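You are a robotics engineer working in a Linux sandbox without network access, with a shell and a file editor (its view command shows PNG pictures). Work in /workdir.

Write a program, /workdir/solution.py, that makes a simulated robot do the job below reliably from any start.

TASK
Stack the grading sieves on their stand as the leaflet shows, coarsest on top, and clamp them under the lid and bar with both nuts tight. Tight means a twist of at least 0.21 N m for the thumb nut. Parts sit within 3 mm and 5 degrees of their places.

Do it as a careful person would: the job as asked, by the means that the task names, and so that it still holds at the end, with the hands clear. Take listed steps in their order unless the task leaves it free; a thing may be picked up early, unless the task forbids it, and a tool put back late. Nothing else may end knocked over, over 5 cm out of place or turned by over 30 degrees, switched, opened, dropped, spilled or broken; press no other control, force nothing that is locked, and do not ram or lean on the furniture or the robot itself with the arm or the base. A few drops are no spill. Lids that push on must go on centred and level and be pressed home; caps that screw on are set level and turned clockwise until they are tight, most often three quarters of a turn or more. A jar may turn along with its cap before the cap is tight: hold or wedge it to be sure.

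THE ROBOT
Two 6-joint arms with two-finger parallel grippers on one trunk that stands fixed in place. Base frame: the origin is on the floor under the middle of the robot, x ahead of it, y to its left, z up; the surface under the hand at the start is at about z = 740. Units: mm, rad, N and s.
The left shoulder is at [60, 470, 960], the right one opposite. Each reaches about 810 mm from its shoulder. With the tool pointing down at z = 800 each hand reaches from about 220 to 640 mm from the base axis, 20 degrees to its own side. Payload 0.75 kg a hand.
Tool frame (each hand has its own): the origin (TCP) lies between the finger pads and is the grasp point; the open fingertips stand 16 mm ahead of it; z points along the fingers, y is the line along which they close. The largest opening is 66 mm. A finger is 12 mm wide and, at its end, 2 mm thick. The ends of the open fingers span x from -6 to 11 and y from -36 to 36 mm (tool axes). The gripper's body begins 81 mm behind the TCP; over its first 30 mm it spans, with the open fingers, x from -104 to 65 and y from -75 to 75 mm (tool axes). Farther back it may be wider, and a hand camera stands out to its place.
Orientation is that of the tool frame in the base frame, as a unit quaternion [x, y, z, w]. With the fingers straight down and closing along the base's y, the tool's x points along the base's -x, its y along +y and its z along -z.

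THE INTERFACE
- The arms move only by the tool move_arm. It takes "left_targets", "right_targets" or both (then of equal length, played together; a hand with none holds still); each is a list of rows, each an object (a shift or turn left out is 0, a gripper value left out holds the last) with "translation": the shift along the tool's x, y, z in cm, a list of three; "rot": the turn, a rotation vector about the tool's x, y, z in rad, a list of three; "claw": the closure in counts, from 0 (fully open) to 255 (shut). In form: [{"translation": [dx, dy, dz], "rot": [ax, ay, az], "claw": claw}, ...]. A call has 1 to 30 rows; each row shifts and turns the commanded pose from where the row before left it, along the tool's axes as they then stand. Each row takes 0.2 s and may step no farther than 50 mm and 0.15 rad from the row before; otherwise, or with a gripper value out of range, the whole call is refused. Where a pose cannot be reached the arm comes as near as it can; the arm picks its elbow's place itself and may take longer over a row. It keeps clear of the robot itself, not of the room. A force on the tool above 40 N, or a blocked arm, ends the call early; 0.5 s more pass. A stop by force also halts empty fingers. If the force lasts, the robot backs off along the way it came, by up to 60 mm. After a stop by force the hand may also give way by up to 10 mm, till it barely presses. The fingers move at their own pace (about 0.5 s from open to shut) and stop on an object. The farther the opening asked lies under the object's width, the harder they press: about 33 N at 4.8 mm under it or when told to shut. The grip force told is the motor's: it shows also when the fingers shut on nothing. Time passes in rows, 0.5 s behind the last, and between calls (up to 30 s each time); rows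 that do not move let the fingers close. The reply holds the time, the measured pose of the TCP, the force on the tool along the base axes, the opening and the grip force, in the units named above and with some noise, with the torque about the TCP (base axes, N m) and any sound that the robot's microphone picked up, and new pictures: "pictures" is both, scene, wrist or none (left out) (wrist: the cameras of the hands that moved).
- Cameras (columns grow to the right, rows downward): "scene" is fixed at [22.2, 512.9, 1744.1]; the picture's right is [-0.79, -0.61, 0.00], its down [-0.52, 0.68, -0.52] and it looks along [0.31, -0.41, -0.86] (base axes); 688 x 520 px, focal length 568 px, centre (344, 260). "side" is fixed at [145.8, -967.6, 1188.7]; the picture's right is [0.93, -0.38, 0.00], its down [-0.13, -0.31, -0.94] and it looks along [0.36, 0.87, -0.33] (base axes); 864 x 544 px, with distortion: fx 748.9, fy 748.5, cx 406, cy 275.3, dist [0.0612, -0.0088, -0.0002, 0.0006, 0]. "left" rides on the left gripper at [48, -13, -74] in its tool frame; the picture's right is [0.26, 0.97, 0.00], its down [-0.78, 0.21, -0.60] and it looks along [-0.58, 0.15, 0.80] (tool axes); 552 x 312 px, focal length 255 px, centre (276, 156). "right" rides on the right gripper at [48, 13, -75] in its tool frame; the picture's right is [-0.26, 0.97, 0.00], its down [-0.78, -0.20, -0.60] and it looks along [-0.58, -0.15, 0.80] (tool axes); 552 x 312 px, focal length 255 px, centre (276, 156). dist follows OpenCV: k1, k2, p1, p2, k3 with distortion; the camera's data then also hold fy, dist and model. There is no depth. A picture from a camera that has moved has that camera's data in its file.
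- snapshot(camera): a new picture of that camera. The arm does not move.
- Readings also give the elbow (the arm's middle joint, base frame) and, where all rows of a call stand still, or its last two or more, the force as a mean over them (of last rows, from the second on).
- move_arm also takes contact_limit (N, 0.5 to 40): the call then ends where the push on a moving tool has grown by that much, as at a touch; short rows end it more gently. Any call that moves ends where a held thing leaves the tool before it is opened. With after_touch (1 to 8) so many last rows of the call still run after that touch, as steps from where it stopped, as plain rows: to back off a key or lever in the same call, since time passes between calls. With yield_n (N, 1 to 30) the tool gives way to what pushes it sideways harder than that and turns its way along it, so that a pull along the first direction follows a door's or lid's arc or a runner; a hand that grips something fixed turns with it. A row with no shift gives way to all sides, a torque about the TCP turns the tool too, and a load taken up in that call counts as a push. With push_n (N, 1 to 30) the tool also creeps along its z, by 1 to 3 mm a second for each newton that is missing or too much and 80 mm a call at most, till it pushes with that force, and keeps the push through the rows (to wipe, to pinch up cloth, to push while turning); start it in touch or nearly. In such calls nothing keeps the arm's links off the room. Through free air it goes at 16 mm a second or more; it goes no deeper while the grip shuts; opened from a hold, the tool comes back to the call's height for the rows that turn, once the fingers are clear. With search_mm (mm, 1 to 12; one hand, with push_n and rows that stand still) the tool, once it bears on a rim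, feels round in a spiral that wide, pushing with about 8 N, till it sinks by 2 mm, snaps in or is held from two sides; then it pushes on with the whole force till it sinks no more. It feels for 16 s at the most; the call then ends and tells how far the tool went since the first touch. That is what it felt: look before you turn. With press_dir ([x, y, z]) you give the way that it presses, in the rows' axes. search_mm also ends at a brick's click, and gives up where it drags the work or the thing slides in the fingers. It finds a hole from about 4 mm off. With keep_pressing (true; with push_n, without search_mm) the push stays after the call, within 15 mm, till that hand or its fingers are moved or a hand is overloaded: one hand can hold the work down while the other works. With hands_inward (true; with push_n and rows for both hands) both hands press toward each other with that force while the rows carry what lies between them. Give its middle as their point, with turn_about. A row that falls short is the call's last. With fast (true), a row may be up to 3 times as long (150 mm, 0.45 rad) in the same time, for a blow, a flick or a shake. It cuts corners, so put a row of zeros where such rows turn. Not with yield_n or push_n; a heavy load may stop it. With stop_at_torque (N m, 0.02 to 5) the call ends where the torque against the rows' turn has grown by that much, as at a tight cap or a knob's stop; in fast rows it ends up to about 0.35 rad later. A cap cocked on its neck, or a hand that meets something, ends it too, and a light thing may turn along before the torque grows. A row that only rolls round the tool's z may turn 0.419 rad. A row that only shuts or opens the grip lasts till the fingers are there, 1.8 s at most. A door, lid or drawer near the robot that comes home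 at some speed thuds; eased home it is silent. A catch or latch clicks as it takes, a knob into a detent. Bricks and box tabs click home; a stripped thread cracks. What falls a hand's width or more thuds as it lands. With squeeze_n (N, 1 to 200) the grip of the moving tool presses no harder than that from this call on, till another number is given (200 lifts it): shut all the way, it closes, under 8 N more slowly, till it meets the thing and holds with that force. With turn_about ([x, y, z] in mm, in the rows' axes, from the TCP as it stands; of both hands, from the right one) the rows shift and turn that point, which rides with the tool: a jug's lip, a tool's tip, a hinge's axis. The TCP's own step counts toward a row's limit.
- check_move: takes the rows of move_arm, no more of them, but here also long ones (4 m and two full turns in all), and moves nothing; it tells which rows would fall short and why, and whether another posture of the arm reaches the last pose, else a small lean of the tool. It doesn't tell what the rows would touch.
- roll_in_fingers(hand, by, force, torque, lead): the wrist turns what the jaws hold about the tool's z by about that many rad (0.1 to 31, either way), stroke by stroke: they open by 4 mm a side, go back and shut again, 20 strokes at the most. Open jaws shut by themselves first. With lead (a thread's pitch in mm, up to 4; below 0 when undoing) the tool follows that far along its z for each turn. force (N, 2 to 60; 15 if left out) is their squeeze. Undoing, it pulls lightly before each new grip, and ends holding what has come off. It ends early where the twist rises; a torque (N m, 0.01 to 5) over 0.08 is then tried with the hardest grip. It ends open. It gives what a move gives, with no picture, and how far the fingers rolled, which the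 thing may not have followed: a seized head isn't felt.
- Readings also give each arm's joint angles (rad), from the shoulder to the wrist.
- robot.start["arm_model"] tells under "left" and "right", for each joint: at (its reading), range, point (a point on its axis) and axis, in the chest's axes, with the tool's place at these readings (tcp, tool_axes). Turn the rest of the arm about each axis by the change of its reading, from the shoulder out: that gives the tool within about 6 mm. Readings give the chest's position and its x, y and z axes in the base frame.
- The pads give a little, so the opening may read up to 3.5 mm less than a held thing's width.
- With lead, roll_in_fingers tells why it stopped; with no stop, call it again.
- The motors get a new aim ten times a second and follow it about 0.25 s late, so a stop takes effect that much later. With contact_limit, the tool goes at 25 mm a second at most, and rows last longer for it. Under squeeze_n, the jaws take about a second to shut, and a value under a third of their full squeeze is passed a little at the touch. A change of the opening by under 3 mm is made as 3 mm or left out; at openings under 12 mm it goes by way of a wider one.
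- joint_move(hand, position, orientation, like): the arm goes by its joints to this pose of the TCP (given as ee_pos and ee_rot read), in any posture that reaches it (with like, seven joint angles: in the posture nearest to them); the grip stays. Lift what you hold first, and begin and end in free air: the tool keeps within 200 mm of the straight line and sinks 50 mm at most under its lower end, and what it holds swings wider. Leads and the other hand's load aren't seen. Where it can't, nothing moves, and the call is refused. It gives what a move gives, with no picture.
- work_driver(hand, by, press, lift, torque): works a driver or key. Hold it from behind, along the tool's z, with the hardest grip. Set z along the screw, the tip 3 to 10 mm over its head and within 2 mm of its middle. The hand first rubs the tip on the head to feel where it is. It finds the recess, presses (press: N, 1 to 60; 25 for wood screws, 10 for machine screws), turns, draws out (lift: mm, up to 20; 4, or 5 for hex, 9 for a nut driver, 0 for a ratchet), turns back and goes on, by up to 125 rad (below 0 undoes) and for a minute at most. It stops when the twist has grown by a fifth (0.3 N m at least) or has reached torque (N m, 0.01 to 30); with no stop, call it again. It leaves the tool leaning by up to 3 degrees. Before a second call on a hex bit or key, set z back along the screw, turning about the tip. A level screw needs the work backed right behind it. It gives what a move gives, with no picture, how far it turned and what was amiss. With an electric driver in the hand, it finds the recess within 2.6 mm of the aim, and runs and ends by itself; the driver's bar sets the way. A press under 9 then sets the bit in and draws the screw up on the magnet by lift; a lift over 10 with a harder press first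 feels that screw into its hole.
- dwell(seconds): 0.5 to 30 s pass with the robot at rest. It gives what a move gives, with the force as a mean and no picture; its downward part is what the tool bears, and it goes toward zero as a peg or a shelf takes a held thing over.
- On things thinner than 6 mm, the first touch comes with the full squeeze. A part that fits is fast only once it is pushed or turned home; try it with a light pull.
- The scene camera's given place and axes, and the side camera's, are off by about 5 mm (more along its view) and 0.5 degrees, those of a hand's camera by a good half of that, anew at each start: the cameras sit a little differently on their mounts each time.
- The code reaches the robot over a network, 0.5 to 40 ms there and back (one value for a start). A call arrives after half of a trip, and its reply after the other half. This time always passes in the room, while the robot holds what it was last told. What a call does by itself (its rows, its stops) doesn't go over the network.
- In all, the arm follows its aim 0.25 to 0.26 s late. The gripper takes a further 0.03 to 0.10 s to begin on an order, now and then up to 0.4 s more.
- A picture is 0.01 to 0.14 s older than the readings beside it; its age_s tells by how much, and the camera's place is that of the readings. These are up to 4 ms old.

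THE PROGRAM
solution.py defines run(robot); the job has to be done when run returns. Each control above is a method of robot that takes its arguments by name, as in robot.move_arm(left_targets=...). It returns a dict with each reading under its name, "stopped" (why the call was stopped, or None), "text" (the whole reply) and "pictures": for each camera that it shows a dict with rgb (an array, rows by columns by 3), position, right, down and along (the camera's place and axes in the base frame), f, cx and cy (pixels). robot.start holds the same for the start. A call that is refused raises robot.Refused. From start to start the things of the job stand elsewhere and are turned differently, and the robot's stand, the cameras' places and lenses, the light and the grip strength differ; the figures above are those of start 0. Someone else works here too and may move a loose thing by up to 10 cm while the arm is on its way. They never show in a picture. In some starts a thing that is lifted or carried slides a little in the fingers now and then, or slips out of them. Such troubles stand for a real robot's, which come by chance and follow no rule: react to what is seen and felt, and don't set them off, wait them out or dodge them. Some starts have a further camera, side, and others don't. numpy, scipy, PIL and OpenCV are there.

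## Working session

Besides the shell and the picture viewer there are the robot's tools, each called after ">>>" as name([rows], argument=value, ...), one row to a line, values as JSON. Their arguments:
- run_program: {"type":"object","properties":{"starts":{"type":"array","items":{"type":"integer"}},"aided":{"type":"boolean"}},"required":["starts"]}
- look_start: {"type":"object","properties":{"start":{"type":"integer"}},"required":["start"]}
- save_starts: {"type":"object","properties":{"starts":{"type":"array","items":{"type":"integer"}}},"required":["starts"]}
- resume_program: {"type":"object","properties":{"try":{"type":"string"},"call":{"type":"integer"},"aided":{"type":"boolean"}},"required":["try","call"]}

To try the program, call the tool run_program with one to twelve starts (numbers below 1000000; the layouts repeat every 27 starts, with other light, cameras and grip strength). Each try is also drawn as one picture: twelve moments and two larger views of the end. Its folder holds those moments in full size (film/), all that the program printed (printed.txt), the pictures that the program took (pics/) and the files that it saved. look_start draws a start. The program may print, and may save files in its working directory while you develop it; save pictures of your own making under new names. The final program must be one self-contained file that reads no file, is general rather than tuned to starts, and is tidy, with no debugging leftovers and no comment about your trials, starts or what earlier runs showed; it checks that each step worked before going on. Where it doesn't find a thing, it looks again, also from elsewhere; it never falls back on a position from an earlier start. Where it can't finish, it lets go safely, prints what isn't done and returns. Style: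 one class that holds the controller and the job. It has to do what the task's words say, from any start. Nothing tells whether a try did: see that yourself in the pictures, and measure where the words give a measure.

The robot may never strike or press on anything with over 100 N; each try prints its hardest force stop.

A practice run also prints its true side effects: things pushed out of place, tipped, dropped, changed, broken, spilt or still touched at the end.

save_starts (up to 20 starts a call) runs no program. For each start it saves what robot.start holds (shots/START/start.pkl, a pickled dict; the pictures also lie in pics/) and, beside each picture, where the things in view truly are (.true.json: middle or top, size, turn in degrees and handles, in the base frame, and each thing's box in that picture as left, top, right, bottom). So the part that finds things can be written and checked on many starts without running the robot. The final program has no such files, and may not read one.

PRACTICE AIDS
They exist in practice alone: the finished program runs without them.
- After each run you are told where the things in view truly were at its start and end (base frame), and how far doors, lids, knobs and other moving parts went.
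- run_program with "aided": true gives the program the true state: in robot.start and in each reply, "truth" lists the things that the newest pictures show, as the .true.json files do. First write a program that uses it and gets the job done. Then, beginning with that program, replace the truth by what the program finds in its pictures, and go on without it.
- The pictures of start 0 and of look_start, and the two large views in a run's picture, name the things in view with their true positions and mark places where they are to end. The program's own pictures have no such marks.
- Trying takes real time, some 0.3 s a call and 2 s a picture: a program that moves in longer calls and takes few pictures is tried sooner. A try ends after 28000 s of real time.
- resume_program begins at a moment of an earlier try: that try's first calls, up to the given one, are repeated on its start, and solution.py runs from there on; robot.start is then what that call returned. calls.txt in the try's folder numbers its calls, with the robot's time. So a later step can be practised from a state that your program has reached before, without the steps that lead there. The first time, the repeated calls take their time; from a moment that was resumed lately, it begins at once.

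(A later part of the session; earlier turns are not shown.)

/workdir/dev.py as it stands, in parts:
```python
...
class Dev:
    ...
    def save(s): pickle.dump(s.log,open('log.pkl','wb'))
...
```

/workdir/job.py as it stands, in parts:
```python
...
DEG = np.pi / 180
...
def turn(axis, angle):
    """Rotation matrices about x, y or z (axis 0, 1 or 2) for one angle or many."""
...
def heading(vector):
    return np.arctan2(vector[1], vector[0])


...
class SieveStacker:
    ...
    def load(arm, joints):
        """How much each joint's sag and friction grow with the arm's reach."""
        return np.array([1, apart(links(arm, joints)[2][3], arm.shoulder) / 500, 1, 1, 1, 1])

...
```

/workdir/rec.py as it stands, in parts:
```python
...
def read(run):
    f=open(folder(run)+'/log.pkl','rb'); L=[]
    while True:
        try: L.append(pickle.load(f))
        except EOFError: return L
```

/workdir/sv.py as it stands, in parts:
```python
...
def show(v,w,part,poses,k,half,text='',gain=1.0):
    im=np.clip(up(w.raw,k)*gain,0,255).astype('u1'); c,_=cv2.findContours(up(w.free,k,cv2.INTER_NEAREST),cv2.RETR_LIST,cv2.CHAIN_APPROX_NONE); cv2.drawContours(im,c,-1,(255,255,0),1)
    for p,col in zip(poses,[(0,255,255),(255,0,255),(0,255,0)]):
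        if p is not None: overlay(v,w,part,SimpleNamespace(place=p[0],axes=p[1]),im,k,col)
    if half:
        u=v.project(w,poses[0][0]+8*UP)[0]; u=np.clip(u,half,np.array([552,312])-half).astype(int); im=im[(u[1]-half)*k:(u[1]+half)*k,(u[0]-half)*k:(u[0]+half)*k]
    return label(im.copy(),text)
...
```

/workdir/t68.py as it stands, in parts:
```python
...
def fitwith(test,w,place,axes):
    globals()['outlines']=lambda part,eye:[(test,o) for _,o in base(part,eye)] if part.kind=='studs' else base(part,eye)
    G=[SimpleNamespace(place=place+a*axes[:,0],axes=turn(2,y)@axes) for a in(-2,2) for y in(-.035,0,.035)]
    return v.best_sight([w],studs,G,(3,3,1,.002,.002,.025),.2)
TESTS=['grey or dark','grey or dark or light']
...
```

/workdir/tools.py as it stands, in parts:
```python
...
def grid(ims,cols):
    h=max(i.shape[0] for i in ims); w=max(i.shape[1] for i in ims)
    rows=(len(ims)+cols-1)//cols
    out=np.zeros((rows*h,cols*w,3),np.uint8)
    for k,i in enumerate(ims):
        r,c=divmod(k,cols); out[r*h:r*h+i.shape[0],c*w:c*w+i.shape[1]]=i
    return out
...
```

```bash
cd /workdir; sed -i "s/globals()\['outlines'\]=/sys.modules['vt'].outlines=/" t68.py; export OMP_NUM_THREADS=1; python t68.py 201 & python t68.py aided; wait
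```

```text
030_start132 539 [ 67  -7  71  71 156  -5  83  83]
681 [364.4  57.3 903.8] 0.64 | [-5.   1.2  0.9] y47.9 s0.50 m0.50 | [-0.9 -0.1 -1.8] y51.0 s0.86 m0.86
690 [364.3  57.3 903.6] 0.58 | [-5.   0.9  0.6] y47.9 s0.60 m0.60 | [-1.  -0.5 -1.8] y50.9 s0.83 m0.83
699 [364.2  57.5 904. ] 0.60 | [-2.9  2.8  0.1] y47.9 s0.50 m0.50 | [ 0.1  0.1 -1.4] y51.0 s0.87 m0.87
709 [364.   56.9 903.1] 0.60 | [-1.5  1.1  0.2] y50.2 s0.60 m0.60 | [-1.  -0.1 -1.7] y51.0 s0.86 m0.86
753 [361.8  55.8 922.6] 0.97 | [-3.7  0.7  0. ] y47.7 s0.46 m0.46 | [ 0.1 -1.8 -1.8] y50.9 s0.74 m0.74
032_start157 389 [ -81 -127   84   84 -171 -113   89   89]
032_start162 535 [-20   7  89  89  32   7  89  89]
032_start171 411 [-14 -44  73  73 131 -27  77  77]
032_start171 414 [ 61 -41  78  78 124 -41  80  80]
032_start174 518 [ -53  -88   64   64  -14 -276   73   73]
032_start180 490 [  9 -38  67  67  17 -36  70  70]
032_start180 535 [ 31 -51  67  67  46 -42  82  82]
mean [-0.49 -0.    0.83  0.83 -0.43 -0.02  0.87  0.87] 
std [0.92 0.56 0.07 0.07 0.99 0.62 0.07 0.07] 
min [-2.58 -1.32  0.64  0.64 -2.49 -2.76  0.7   0.7 ] 
max [1.57 1.25 0.95 0.95 1.59 1.26 0.99 0.99]
```

```bash
cd /workdir; cat > t69.py <<'E'
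import sys; sys.argv=[sys.argv[0],'x']+sys.argv[1:]
exec(open('t68.py').read().split("if sys.argv[1]=='aided'")[0])
D=pickle.load(open('v/studs2.pkl','rb')); ims=[]
for d in D:
    if (d['run'],d['n']) in (('032_start174',518),('032_start171',411),('030_start132',539)):
        w=d['w']; w.rgb=w.rgb.astype('f4'); p,a=d['guess']; a=turn(2,.035)@a; p=p-2*a[:,0]
        F=[fitwith(t,w,p,a) for t in TESTS]
        for f in F:
            im=show(v,w,studs,[None,(f.place,f.axes)],4,0,d['run']); ims.append(im[:1100,880:1280])
            print(d['run'],f.place-p,heading(f.axes[:,0])/DEG,d['truth']['sieve stand']['yaw'])
save('a',grid(ims,6))
E
export OMP_NUM_THREADS=1; python t69.py
```

```text
030_start132 [ 1.2  1.9 -0.7] 62.42519162217732 -117.0
030_start132 [ 1.6  2.7 -0.2] 62.5025051402101 -117.0
032_start171 [ 0.3  1.4 -0.7] 67.34384974742306 67.0
032_start171 [ 0.7  2.8 -0. ] 67.38517180054131 67.0
032_start174 [ 1.8  3.1 -1.1] -147.97471036684354 32.0
032_start174 [ 0.5  4.5 -0.4] -146.40591078650192 32.0
```

View /workdir/v/a.png

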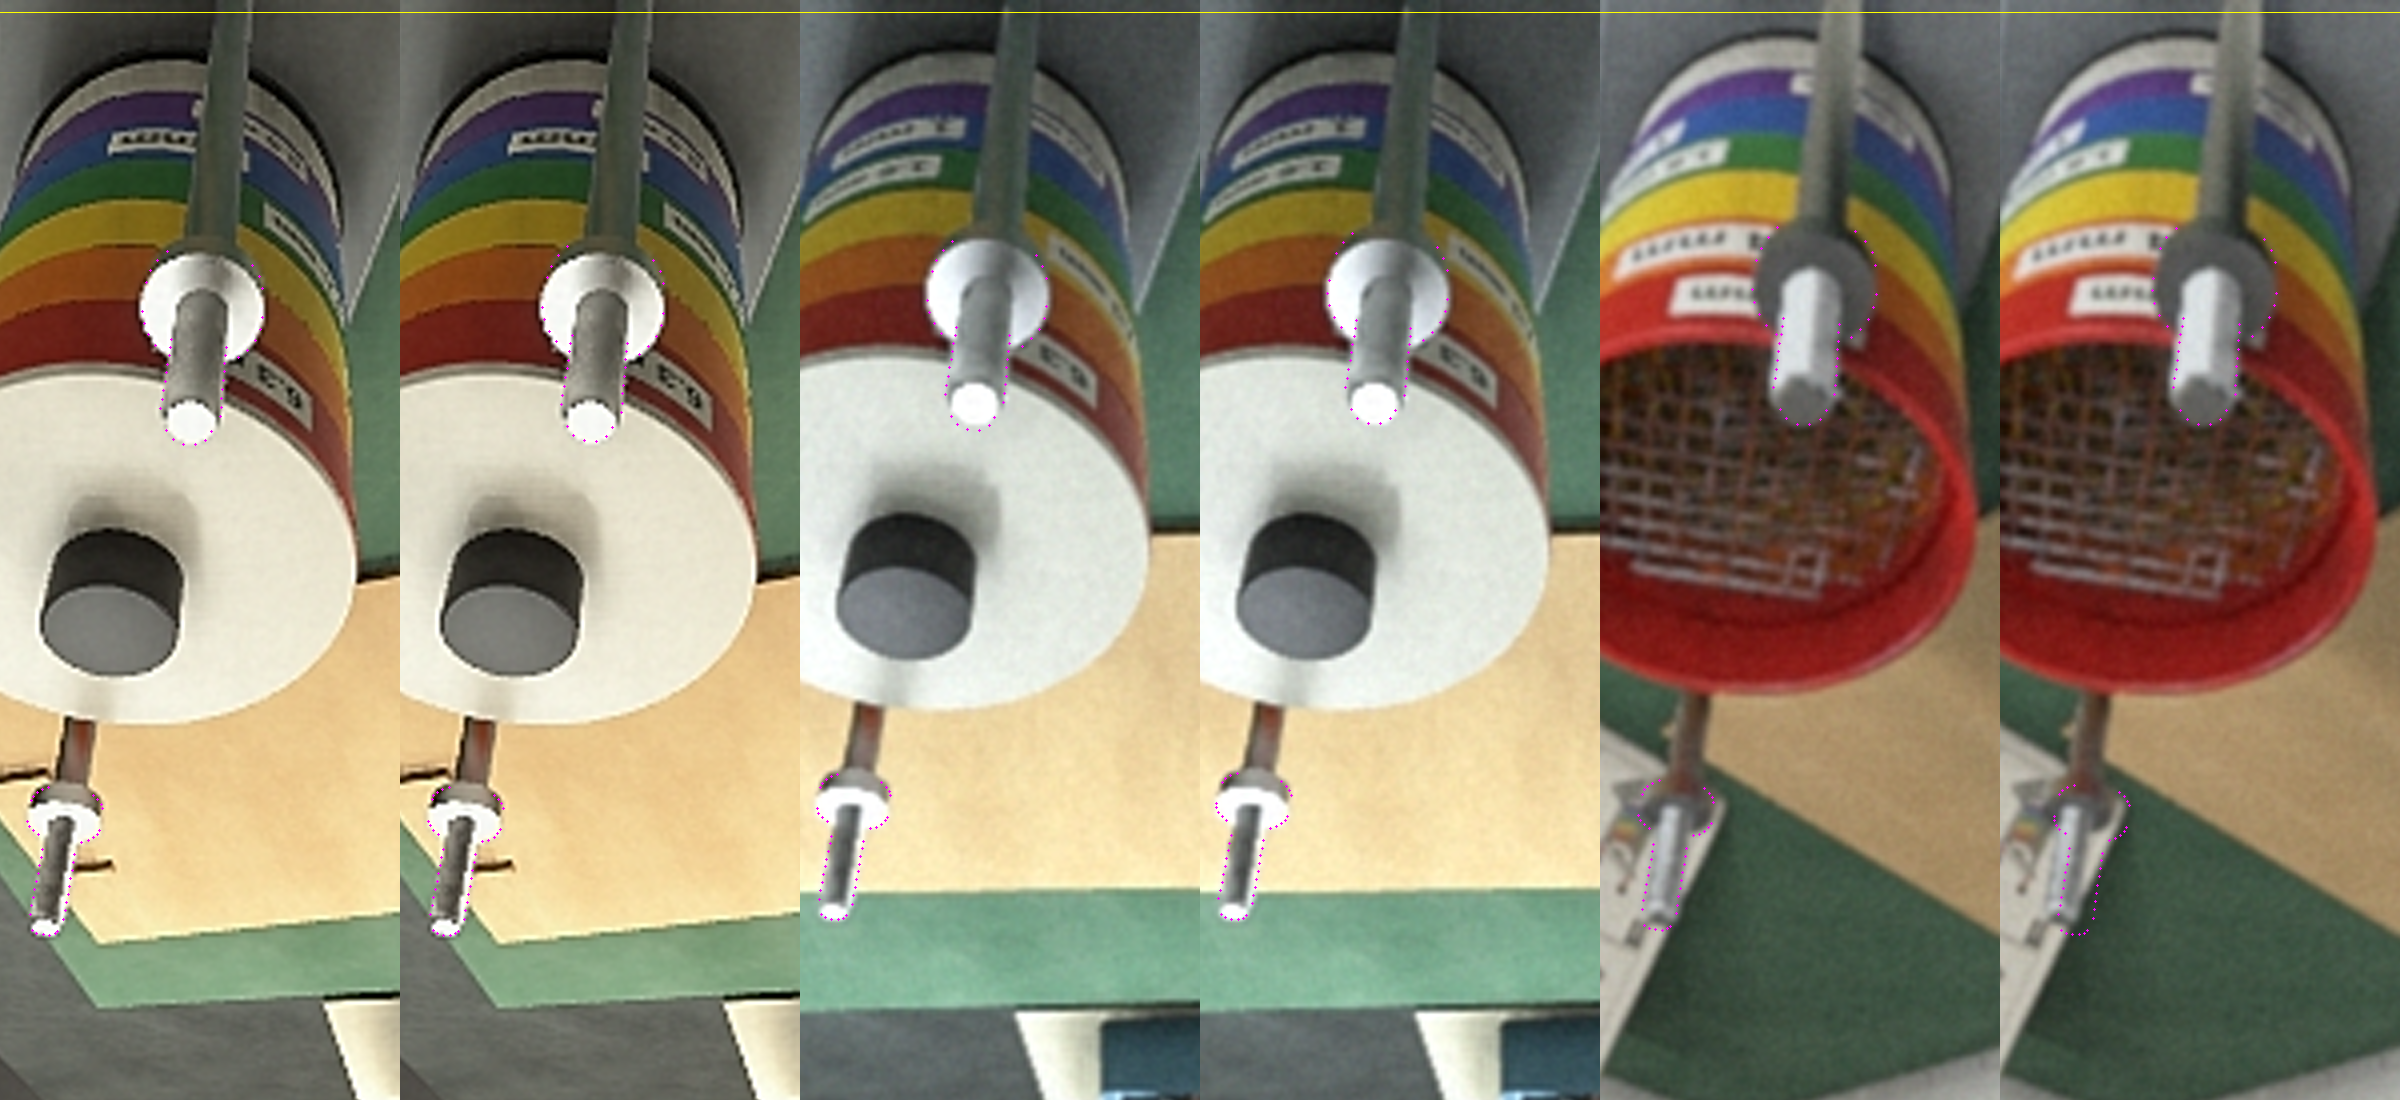

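```bash
cd /workdir; python - <<'E'
import json,glob,os,numpy as np
from PIL import Image,ImageDraw
run='runs/033_start194'
calls={int(l.split()[0]):float(l.split()[1]) for l in open(run+'/calls.txt') if l.split()[0].isdigit()}
for f in sorted(glob.glob(run+'/pics/*.json'),key=lambda f:int(os.path.basename(f).split('_')[0])):
    n=int(os.path.basename(f).split('_')[0]); d=json.load(open(f))
    p=np.array(d['position']); a=np.array(d['along'])
    if n>60 and p[2]<960 and (n<215 or n>560): print(os.path.basename(f)[:-5],calls.get(n),np.int32(p),np.int32(p+a*(750-p[2])/a[2])[:2])
E
```

```text
065_left 143.8 [390 154 925] [268  46]
067_left 152.6 [379 159 882] [302  81]
074_left 161.6 [376 159 887] [298  79]
077_left 164.7 [367 138 908] [467 165]
082_left 170.7 [370 137 891] [459 160]
088_right 185.9 [ 409 -106  934] [ 544 -142]
090_right 188.8 [ 414 -103  890] [ 513 -135]
097_right 196.1 [ 412 -103  896] [ 515 -136]
099_right 198.4 [ 437 -119  902] [ 544 -155]
105_right 209.9 [ 437 -117  886] [ 533 -149]
111_left 228.6 [272 219 915] [395 207]
113_left 231.1 [278 209 877] [368 208]
120_left 238.7 [278 208 885] [371 209]
122_left 244.3 [292  -5 888] [385  19]
128_left 252.7 [291  -4 869] [370  17]
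134_right 262.0 [289  10 914] [408 -28]
136_right 267.5 [289  11 872] [377 -17]
145_right 279.8 [292  10 879] [386 -21]
147_right 284.6 [ 480 -320  892] [ 531 -225]
154_right 295.9 [ 482 -315  881] [ 523 -236]
608_right 1017.8 [ 365 -414  901] [ 384 -198]
610_right 1020.3 [ 370 -398  858] [ 380 -241]
616_right 1032.5 [ 369 -387  869] [ 378 -216]
638_right 1060.2 [ 472 -342  913] [ 540 -198]
640_right 1062.7 [ 476 -334  871] [ 528 -227]
647_right 1077.0 [ 476 -328  879] [ 532 -215]
782_left 1322.7 [306 413 921] [373 479]
784_left 1324.6 [333 398 885] [359 456]
793_left 1348.5 [351 413 928] [398 433]
797_left 1354.3 [268 437 914] [391 403]
807_left 1377.5 [305 427 927] [391 430]
809_left 1379.4 [298 429 883] [363 433]
815_left 1393.3 [292 430 893] [363 434]
```

View /workdir/runs/033_start194/film.png

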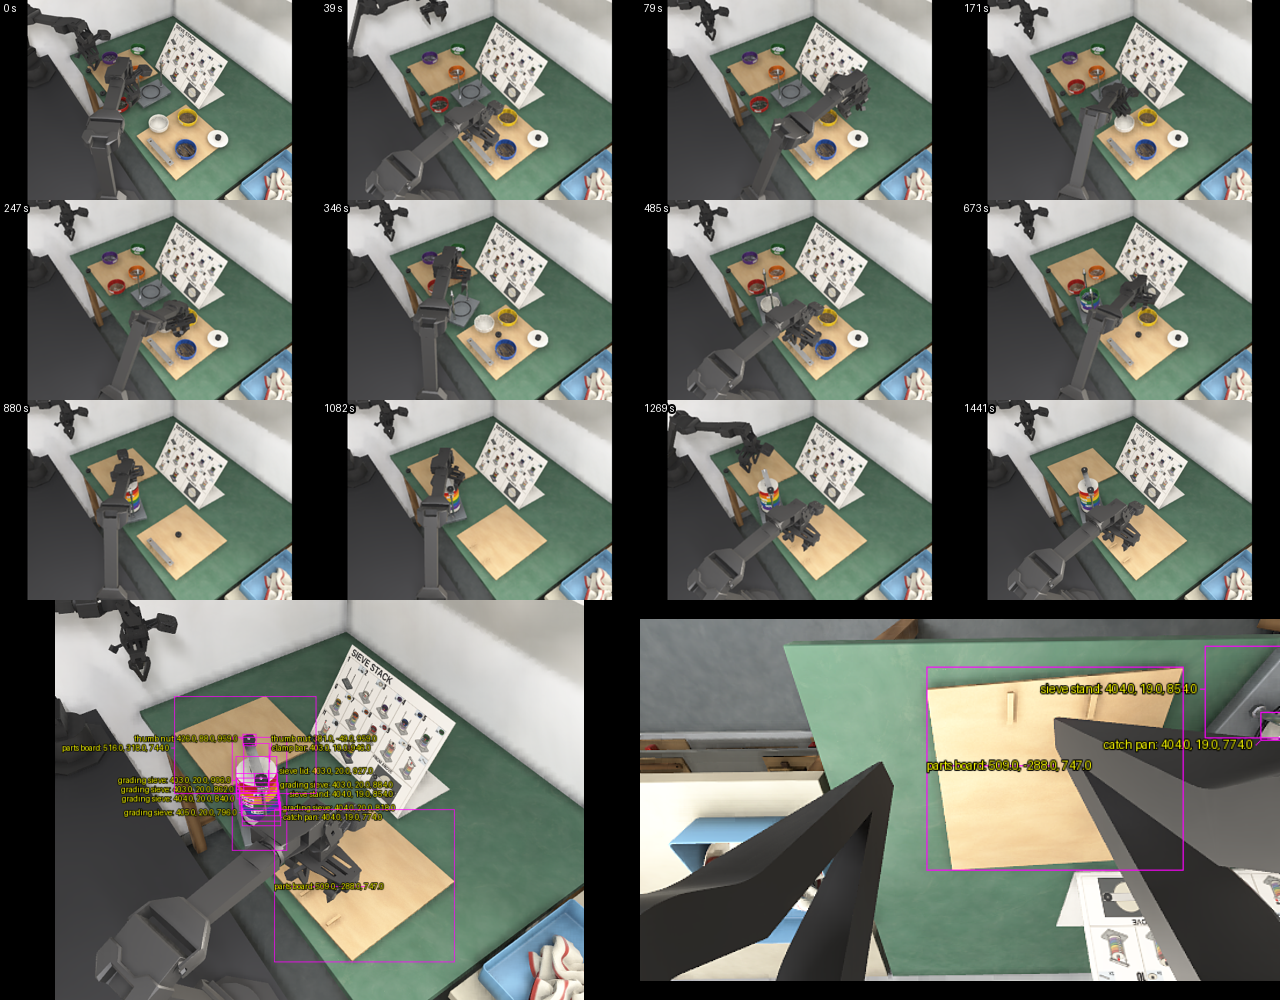

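```bash
cd /workdir; python - <<'E'
from PIL import Image,ImageDraw
import glob,os
sel=[f for f in sorted(glob.glob('runs/033_start194/pics/*_left.png')) if 782<=int(os.path.basename(f)[:3])<=815]
W=Image.new('RGB',(600*3,500*((len(sel)+2)//3)))
for i,f in enumerate(sel):
    im=Image.open(f).convert('RGB').crop((150,0,390,200)).resize((600,500),Image.LANCZOS); ImageDraw.Draw(im).text((3,3),os.path.basename(f),fill='yellow'); W.paste(im,(600*(i%3),500*(i//3)))
W.save('v/s194.png')
E
sed -n 780,818p runs/033_start194/calls.txt | tr '\n' ';'
```

```text
780 1321.0 s move_arm;781 1321.8 s move_arm;782 1322.7 s move_arm;783 1323.5 s move_arm;784 1324.6 s move_arm;785 1332.8 s move_arm;786 1333.9 s move_arm;787 1334.7 s move_arm;788 1338.2 s move_arm;789 1339.0 s move_arm;790 1339.7 s move_arm;791 1340.8 s move_arm;792 1347.4 s move_arm;793 1348.5 s move_arm;794 1349.3 s move_arm;795 1352.8 s move_arm;796 1353.6 s move_arm;797 1354.3 s move_arm;798 1356.0 s move_arm;799 1362.5 s move_arm;800 1363.7 s move_arm;801 1364.4 s move_arm;802 1368.0 s move_arm;803 1368.7 s move_arm;804 1369.5 s move_arm;805 1370.2 s move_arm;806 1371.3 s move_arm;807 1377.5 s move_arm;808 1378.7 s move_arm;809 1379.4 s move_arm;810 1383.0 s move_arm;811 1383.7 s move_arm;812 1384.8 s move_arm;813 1391.4 s move_arm;814 1392.5 s move_arm;815 1393.3 s move_arm;816 1396.9 s move_arm;817 1397.7 s move_arm;818 1398.8 s move_arm;
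```

View /workdir/v/s194.png

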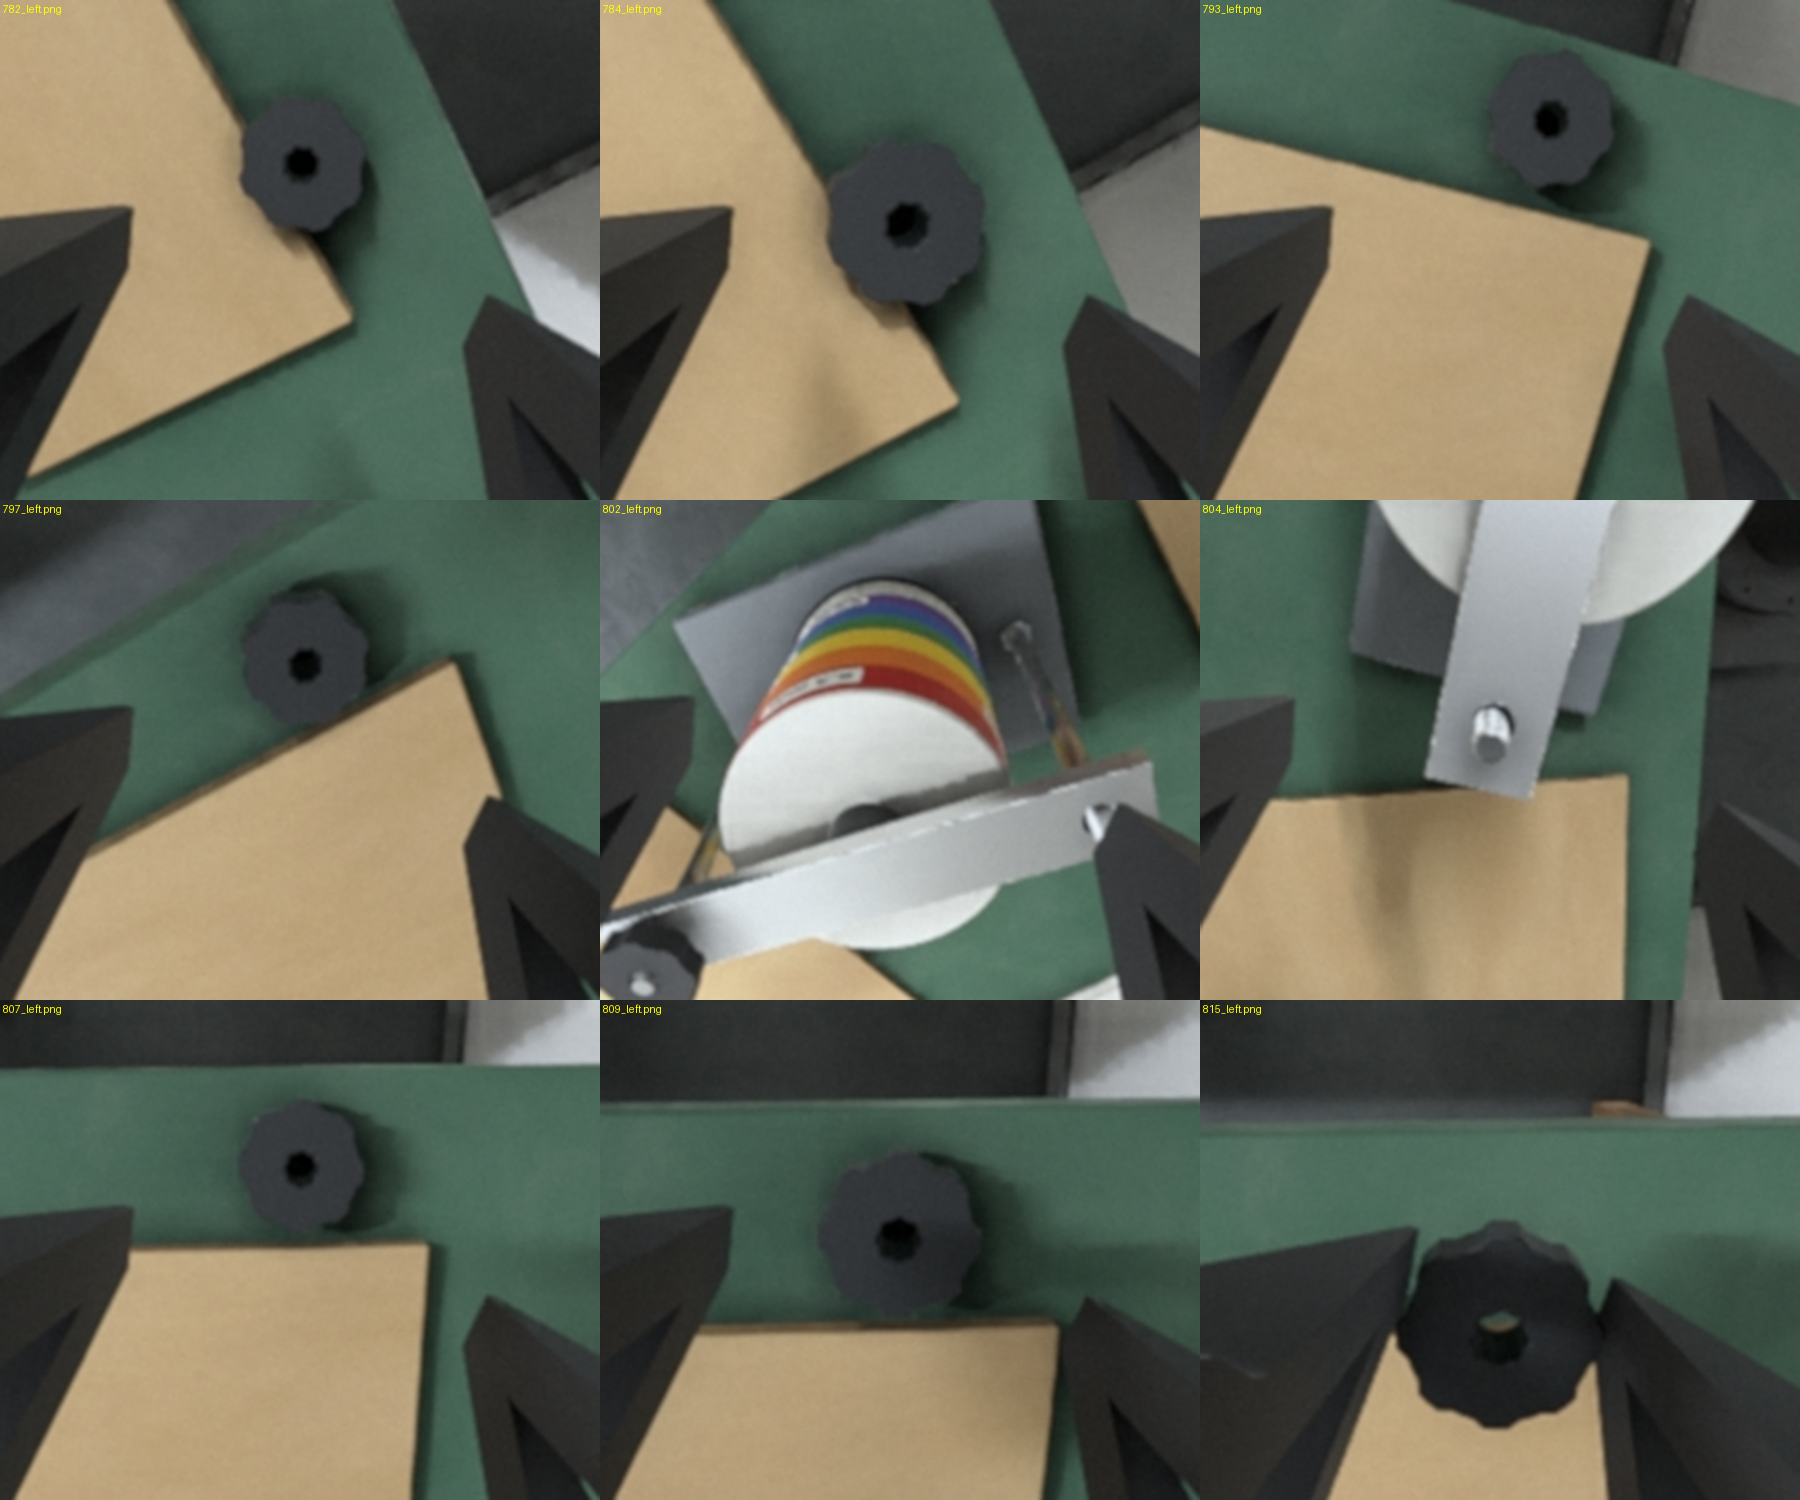

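```bash
cd /workdir; ls -d runs/0[23]*_start{5,32,59,86,113,140,167} 2>/dev/null; for r in 031_start140 032_start167; do grep -n -A14 'take .*nut' runs/$r/trace.txt | cut -c1-170 | grep -v travel | tail -32; echo; done
```

```text
runs/021_start5
runs/023_start32
runs/027_start59
runs/028_start113
runs/029_start113
runs/030_start113
runs/031_start140
runs/032_start167
97- 123  239.5      set_fingers right 0 -> 30.10
98- 125  241.8       sight second nut [347.1   2.8 783.1] d[ 0.  -0.9 -3.3] t1.2 y120.2 m0.87 s0.59 err[5.1 0.9 1.1] T0/-146.0
99- 125  241.8      held [-0.8  0.3 21.9] [-0.1  0.4  0. ] w 30.1
100- 125  241.8    set_down [ 564. -404.  748.]
--
642: 602  993.0   take second nut plan(right lean 10 strain 0.6)
643- 603  994.2    set_fingers right 55.00 -> 55.00
645- 605  998.9    sight second nut [ 565.  -405.6  750.3] d[-0.5  0.5  2.3] t0.0 y-14.9 m0.92 s0.92 err[5.  4.4 2.3] T0/79.0
646- 605  998.9    sight second nut [ 564.5 -405.2  750.9] d[-1.   0.9  1. ] t2.0 y-14.9 m0.92 s0.92 err[4.7 4.6 2.9] T0/79.0
647- 607 1001.5    sight second nut [ 565.1 -405.8  749.7] d[ 0.  -0.2  1.7] t0.1 y-14.9 m0.93 s0.93 err[5.1 4.2 1.7] T0/79.0
648- 607 1001.5    sight second nut [ 564.7 -405.4  750. ] d[-0.4  0.1 -0.3] t1.8 y-14.9 m0.93 s0.93 err[4.8 4.4 2. ] T0/79.0
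649- 607 1001.5    grasp second nut plan(right lean 10 strain 0.6) 45
650- 608 1002.5     settle True 1 miss [-1.3 -0.3 -1. ] [-0.1  0.4 -0.1] F [-7.7 -0.3  2.6]
651- 612 1005.7     settle True 3 miss [0.5 1.2 0.9] [-0.1 -0.5 -0. ] F [-10.1  -2.    1.9]
652- 614 1008.1     set_fingers right 0 -> 30.10
653- 616 1010.4      sight second nut [ 562.8 -406.2  791.2] d[-0.1  0.5 -0.9] t0.9 y-14.6 m0.93 s0.64 err[4.8 3.6 0.2] T1/77.0
654- 616 1010.4     held [ 1.8  0.5 20.3] [-0.8  9.1  0.1] w 30.1
655- 616 1010.4   bring second nut
--
753: 715 1201.1   take first nut plan(left lean 0 strain 3.8)
754- 716 1202.5    set_fingers left 55.00 -> 55.00
756- 718 1207.0    sight first nut [344.  424.9 743.3] d[ 0.1 -0.2  3.3] t0.0 y-60.0 m0.81 s0.81 err[3.  1.9 2.3] T10/-170.0
757- 718 1207.0    sight first nut [344.9 425.3 744.8] d[-0.5 -0.7  3.8] t8.5 y-60.5 m0.99 s0.99 err[2.7 2.1 3.8] T10/-170.0
758- 720 1209.8    sight first nut [342.3 426.7 743.3] d[-1.1  1.6  3.3] t0.0 y-60.3 m0.77 s0.77 err[1.3 3.7 2.3] T10/-170.0
759- 720 1209.8    sight first nut [344.1 427.3 743.2] d[-0.8  2.  -1.6] t10.4 y-60.3 m0.97 s0.97 err[1.7 3.9 2.1] T10/-170.0
760- 720 1209.8    grasp first nut plan(left lean 0 strain 3.8) 45
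761- 721 1210.8     settle True 1 miss [-1.1 -0.  -4.7] [ 1.4 -0.9  0.1] F [ 1.7 -0.1  4.1]
762- 722 1212.1     settle True 0 miss [-0.2  0.1 -0.5] [ 0.1 -0.2  0. ] F [ 1.9 -1.   4.3]
763- 724 1214.0     set_fingers left 0 -> 30.60
764- 726 1216.3      sight first nut [344.8 425.6 786.3] d[-0.1 -0.6 -1.3] t9.2 y-60.5 m0.97 s0.66 err[2.6 3.2 1.2] T10/-170.0
765- 726 1216.3     held [-0.1 -0.6 24.7] [1.1 0.7 0.1] w 30.6
766- 726 1216.3   bring first nut

113- 132  262.1      set_fingers right 0 -> 30.40
114- 134  264.4       sight second nut [343.8  -1.7 784.2] d[-0.8 -1.1 -0.2] t1.2 y150.1 m0.88 s0.59 err[3.6 1.3 1.2] T0/-129.0
115- 134  264.4      held [-1.   1.3 20.8] [0.6 0.7 0.3] w 30.4
116- 134  264.4    set_down [ 438. -248.  748.]
--
661: 588  996.6   take first nut plan(left lean 0 strain 4.9)
662- 589  997.8    set_fingers left 55.00 -> 55.00
664- 591 1002.9    sight first nut [342.9 425.4 742.8] d[-0.8  0.1  2.8] t0.1 y30.0 m0.82 s0.82 err[1.8 2.4 1.8] T10/-170.0
665- 591 1002.9    sight first nut [343.9 425.2 744.4] d[-0.5  0.4  2.9] t7.9 y30.4 m0.98 s0.98 err[1.8 2.1 3.3] T10/-170.0
666- 593 1005.4    sight first nut [341.8 424.9 743.7] d[-0.7 -0.1  3.7] t0.1 y30.2 m0.74 s0.74 err[0.8 1.9 2.7] T10/-170.0
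667- 593 1005.4    sight first nut [343.5 425.3 743.7] d[-0.5  0.1 -0.7] t9.3 y30.5 m0.92 s0.92 err[1.2 2.  2.6] T10/-170.0
668- 593 1005.4    grasp first nut plan(left lean 0 strain 4.9) 45
669- 594 1006.4     settle True 1 miss [-0.4 -0.1 -2.3] [ 0.7 -0.3  0.1] F [2.  0.7 4.8]
670- 595 1007.3     settle True 0 miss [ 0.5  0.3 -0.7] [0.2 0.1 0.1] F [1.8 0.2 5. ]
671- 597 1009.7     set_fingers left 0 -> 30.40
672- 599 1011.9      sight first nut [344.6 424.9 788.5] d[ 0.7 -0.6 -1.1] t8.9 y30.4 m0.81 s0.59 err[2.4 1.  0.5] T10/-170.0
673- 599 1011.9     held [ 0.4 -0.8 27.3] [ 1.9  1.4 -0.1] w 30.4
674- 599 1011.9   bring first nut
--
782: 684 1168.5   take second nut plan(right lean 0 strain 0.3)
783- 685 1169.9    set_fingers right 55.00 -> 55.00
785- 687 1174.0    sight second nut [ 438.7 -246.7  752.1] d[-0.3  0.5  4.1] t0.0 y44.7 m0.99 s0.99 err[2.7 4.3 4.1] T0/129.0
786- 687 1174.0    sight second nut [ 438.6 -246.7  752.7] d[-0.4  0.4  2.9] t0.3 y44.7 m0.98 s0.98 err[2.5 4.3 4.7] T0/129.0
787- 689 1176.3    sight second nut [ 439.1 -246.6  750.8] d[0.4 0.  2.8] t0.0 y44.7 m0.98 s0.98 err[3.1 4.4 2.8] T0/129.0
788- 689 1176.3    sight second nut [ 439.1 -246.8  751. ] d[ 0.5 -0.1 -1.1] t0.8 y44.7 m0.97 s0.97 err[3.1 4.3 3. ] T0/129.0
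789- 689 1176.3    grasp second nut plan(right lean 0 strain 0.3) 45
790- 690 1177.3     settle True 1 miss [ 1.1  0.3 -0.2] [-0.1 -0.3  0.1] F [1.7 1.3 3.4]
791- 691 1178.4     settle True 0 miss [ 0.2  1.  -0.7] [ 0.   0.  -0.2] F [1.9 1.9 3.4]
792- 693 1180.3     set_fingers right 0 -> 30.00
793- 695 1182.5      sight second nut [ 438.7 -246.2  792.1] d[-0.7  1.1 -1.1] t0.7 y44.6 m0.94 s0.67 err[3.7 3.7 1.1] T0/129.0
794- 695 1182.5     held [-1.   1.3 21.3] [-0.7 -0.4  0. ] w 30.0
795- 695 1182.5   bring second nut
```

```bash
cd /workdir; cat > t70.py <<'E'
"nut grips that were shallow or missed"
import glob,re,os,numpy as np
Z=[]
for f in sorted(glob.glob('runs/0[23][0-9]_*/trace.txt')):
    if f<'runs/026': continue
    T=open(f).read().split('\n')
    for k,l in enumerate(T):
        if re.search(r'grasp \w+ nut .* 45',l):
            nxt=next((x for x in T[k+1:k+16] if ' held ' in x or '!!' in x),''); s=[x for x in T[k-4:k] if 'sight' in x and 'err' in x]
            m=re.search(r'held \[(.*?)\]',nxt); z=float(m[1].split()[2]) if m else 99; Z.append(z)
            if z>23.5: print(f.split('/')[1],int(f.split('start')[1].split('/')[0])%27,l.split()[0],l[l.index('plan'):-3],'|',s[-1][s[-1].index('['):].split(' d[')[0],s[-1][s[-1].index('err'):] if s else '','|',nxt[12:].strip()[:60])
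print(len(Z),np.percentile(Z,[5,25,50,75,95]))
E
python t70.py
```

```text
026_start39 12 874 plan(left lean -10 strain 1.0) | [288.  433.3 740.2] err[-2.8  2.5 -2.9] T35/180.0 | !! grasp RuntimeError('the fingers missed the second nut')
026_start46 19 51 plan(right lean 20 strain 1.7) | [366.6  78.4 741. ] err[ 0.7 -0.6  1. ] T0/62.0 | held [ 2.  -0.3 24.5] [-0.  19.8 -0.2] w 30.0
027_start59 5 568 plan(left lean 0 strain 4.3) | [345.4 427.2 742.6] err[3.1 3.7 1.5] T10/-170.0 | held [ 1.   0.4 25.8] [0.1 1.4 0. ] w 30.4
027_start64 10 574 plan(left lean 0 strain 4.7) | [291.4 256.7 743.9] err[1.5 3.5 2.8] T10/-64.0 | held [-0.7 -0.2 24.2] [-0.7 -2.1  0.3] w 30.2
027_start67 13 448 plan(right lean 10 strain 0.8) | [ 438.5 -455.2  742.1] err[6.6 1.6 2.1] T0/-134.0 | held [ 3.6  0.5 28.9] [-0.6 11.5 -0.1] w 30.0
029_start113 5 755 plan(left lean 0 strain 2.9) | [343.4 427.9 744.7] err[1.2 4.7 3.6] T10/-170.0 | held [ 3.3  0.9 25. ] [-1.   3.8  0.2] w 30.5
030_start113 5 600 plan(left lean 0 strain 4.3) | [343.  425.7 743.7] err[0.8 2.6 2.6] T10/-170.0 | held [ 1.2 -0.  25.6] [ 1.1 -0.5  0. ] w 30.8
031_start140 5 720 plan(left lean 0 strain 3.8) | [344.1 427.3 743.2] err[1.7 3.9 2.1] T10/-170.0 | held [-0.1 -0.6 24.7] [1.1 0.7 0.1] w 30.6
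031_start142 7 226 plan(left lean -10 strain 1.9) | [518.7 118.3 739.7] err[-6.2  1.6 -0.3] T0/109.0 | held [-4.5  0.3 24.2] [ -2.1 -11.5   0.2] w 30.0
031_start150 15 647 plan(left lean 0 strain 0.1) | [293.1 534.9 750.6] err[-4.8  1.8  2.6] T0/-44.0 | held [-3.   0.8 25.9] [-0.3  1.7 -0.2] w 30.9
032_start157 22 71 plan(right lean 10 strain 1.5) | [390.1  25.9 737.8] err[ 0.3  0.1 -2.2] T0/59.0 | held [ 1.2  0.  24.5] [-0.7  5.2  0.2] w 29.9
032_start167 5 593 plan(left lean 0 strain 4.9) | [343.5 425.3 743.7] err[1.2 2.  2.6] T10/-170.0 | held [ 0.4 -0.8 27.3] [ 1.9  1.4 -0.1] w 30.4
211 [18.8 19.8 20.6 21.3 24.2]
```

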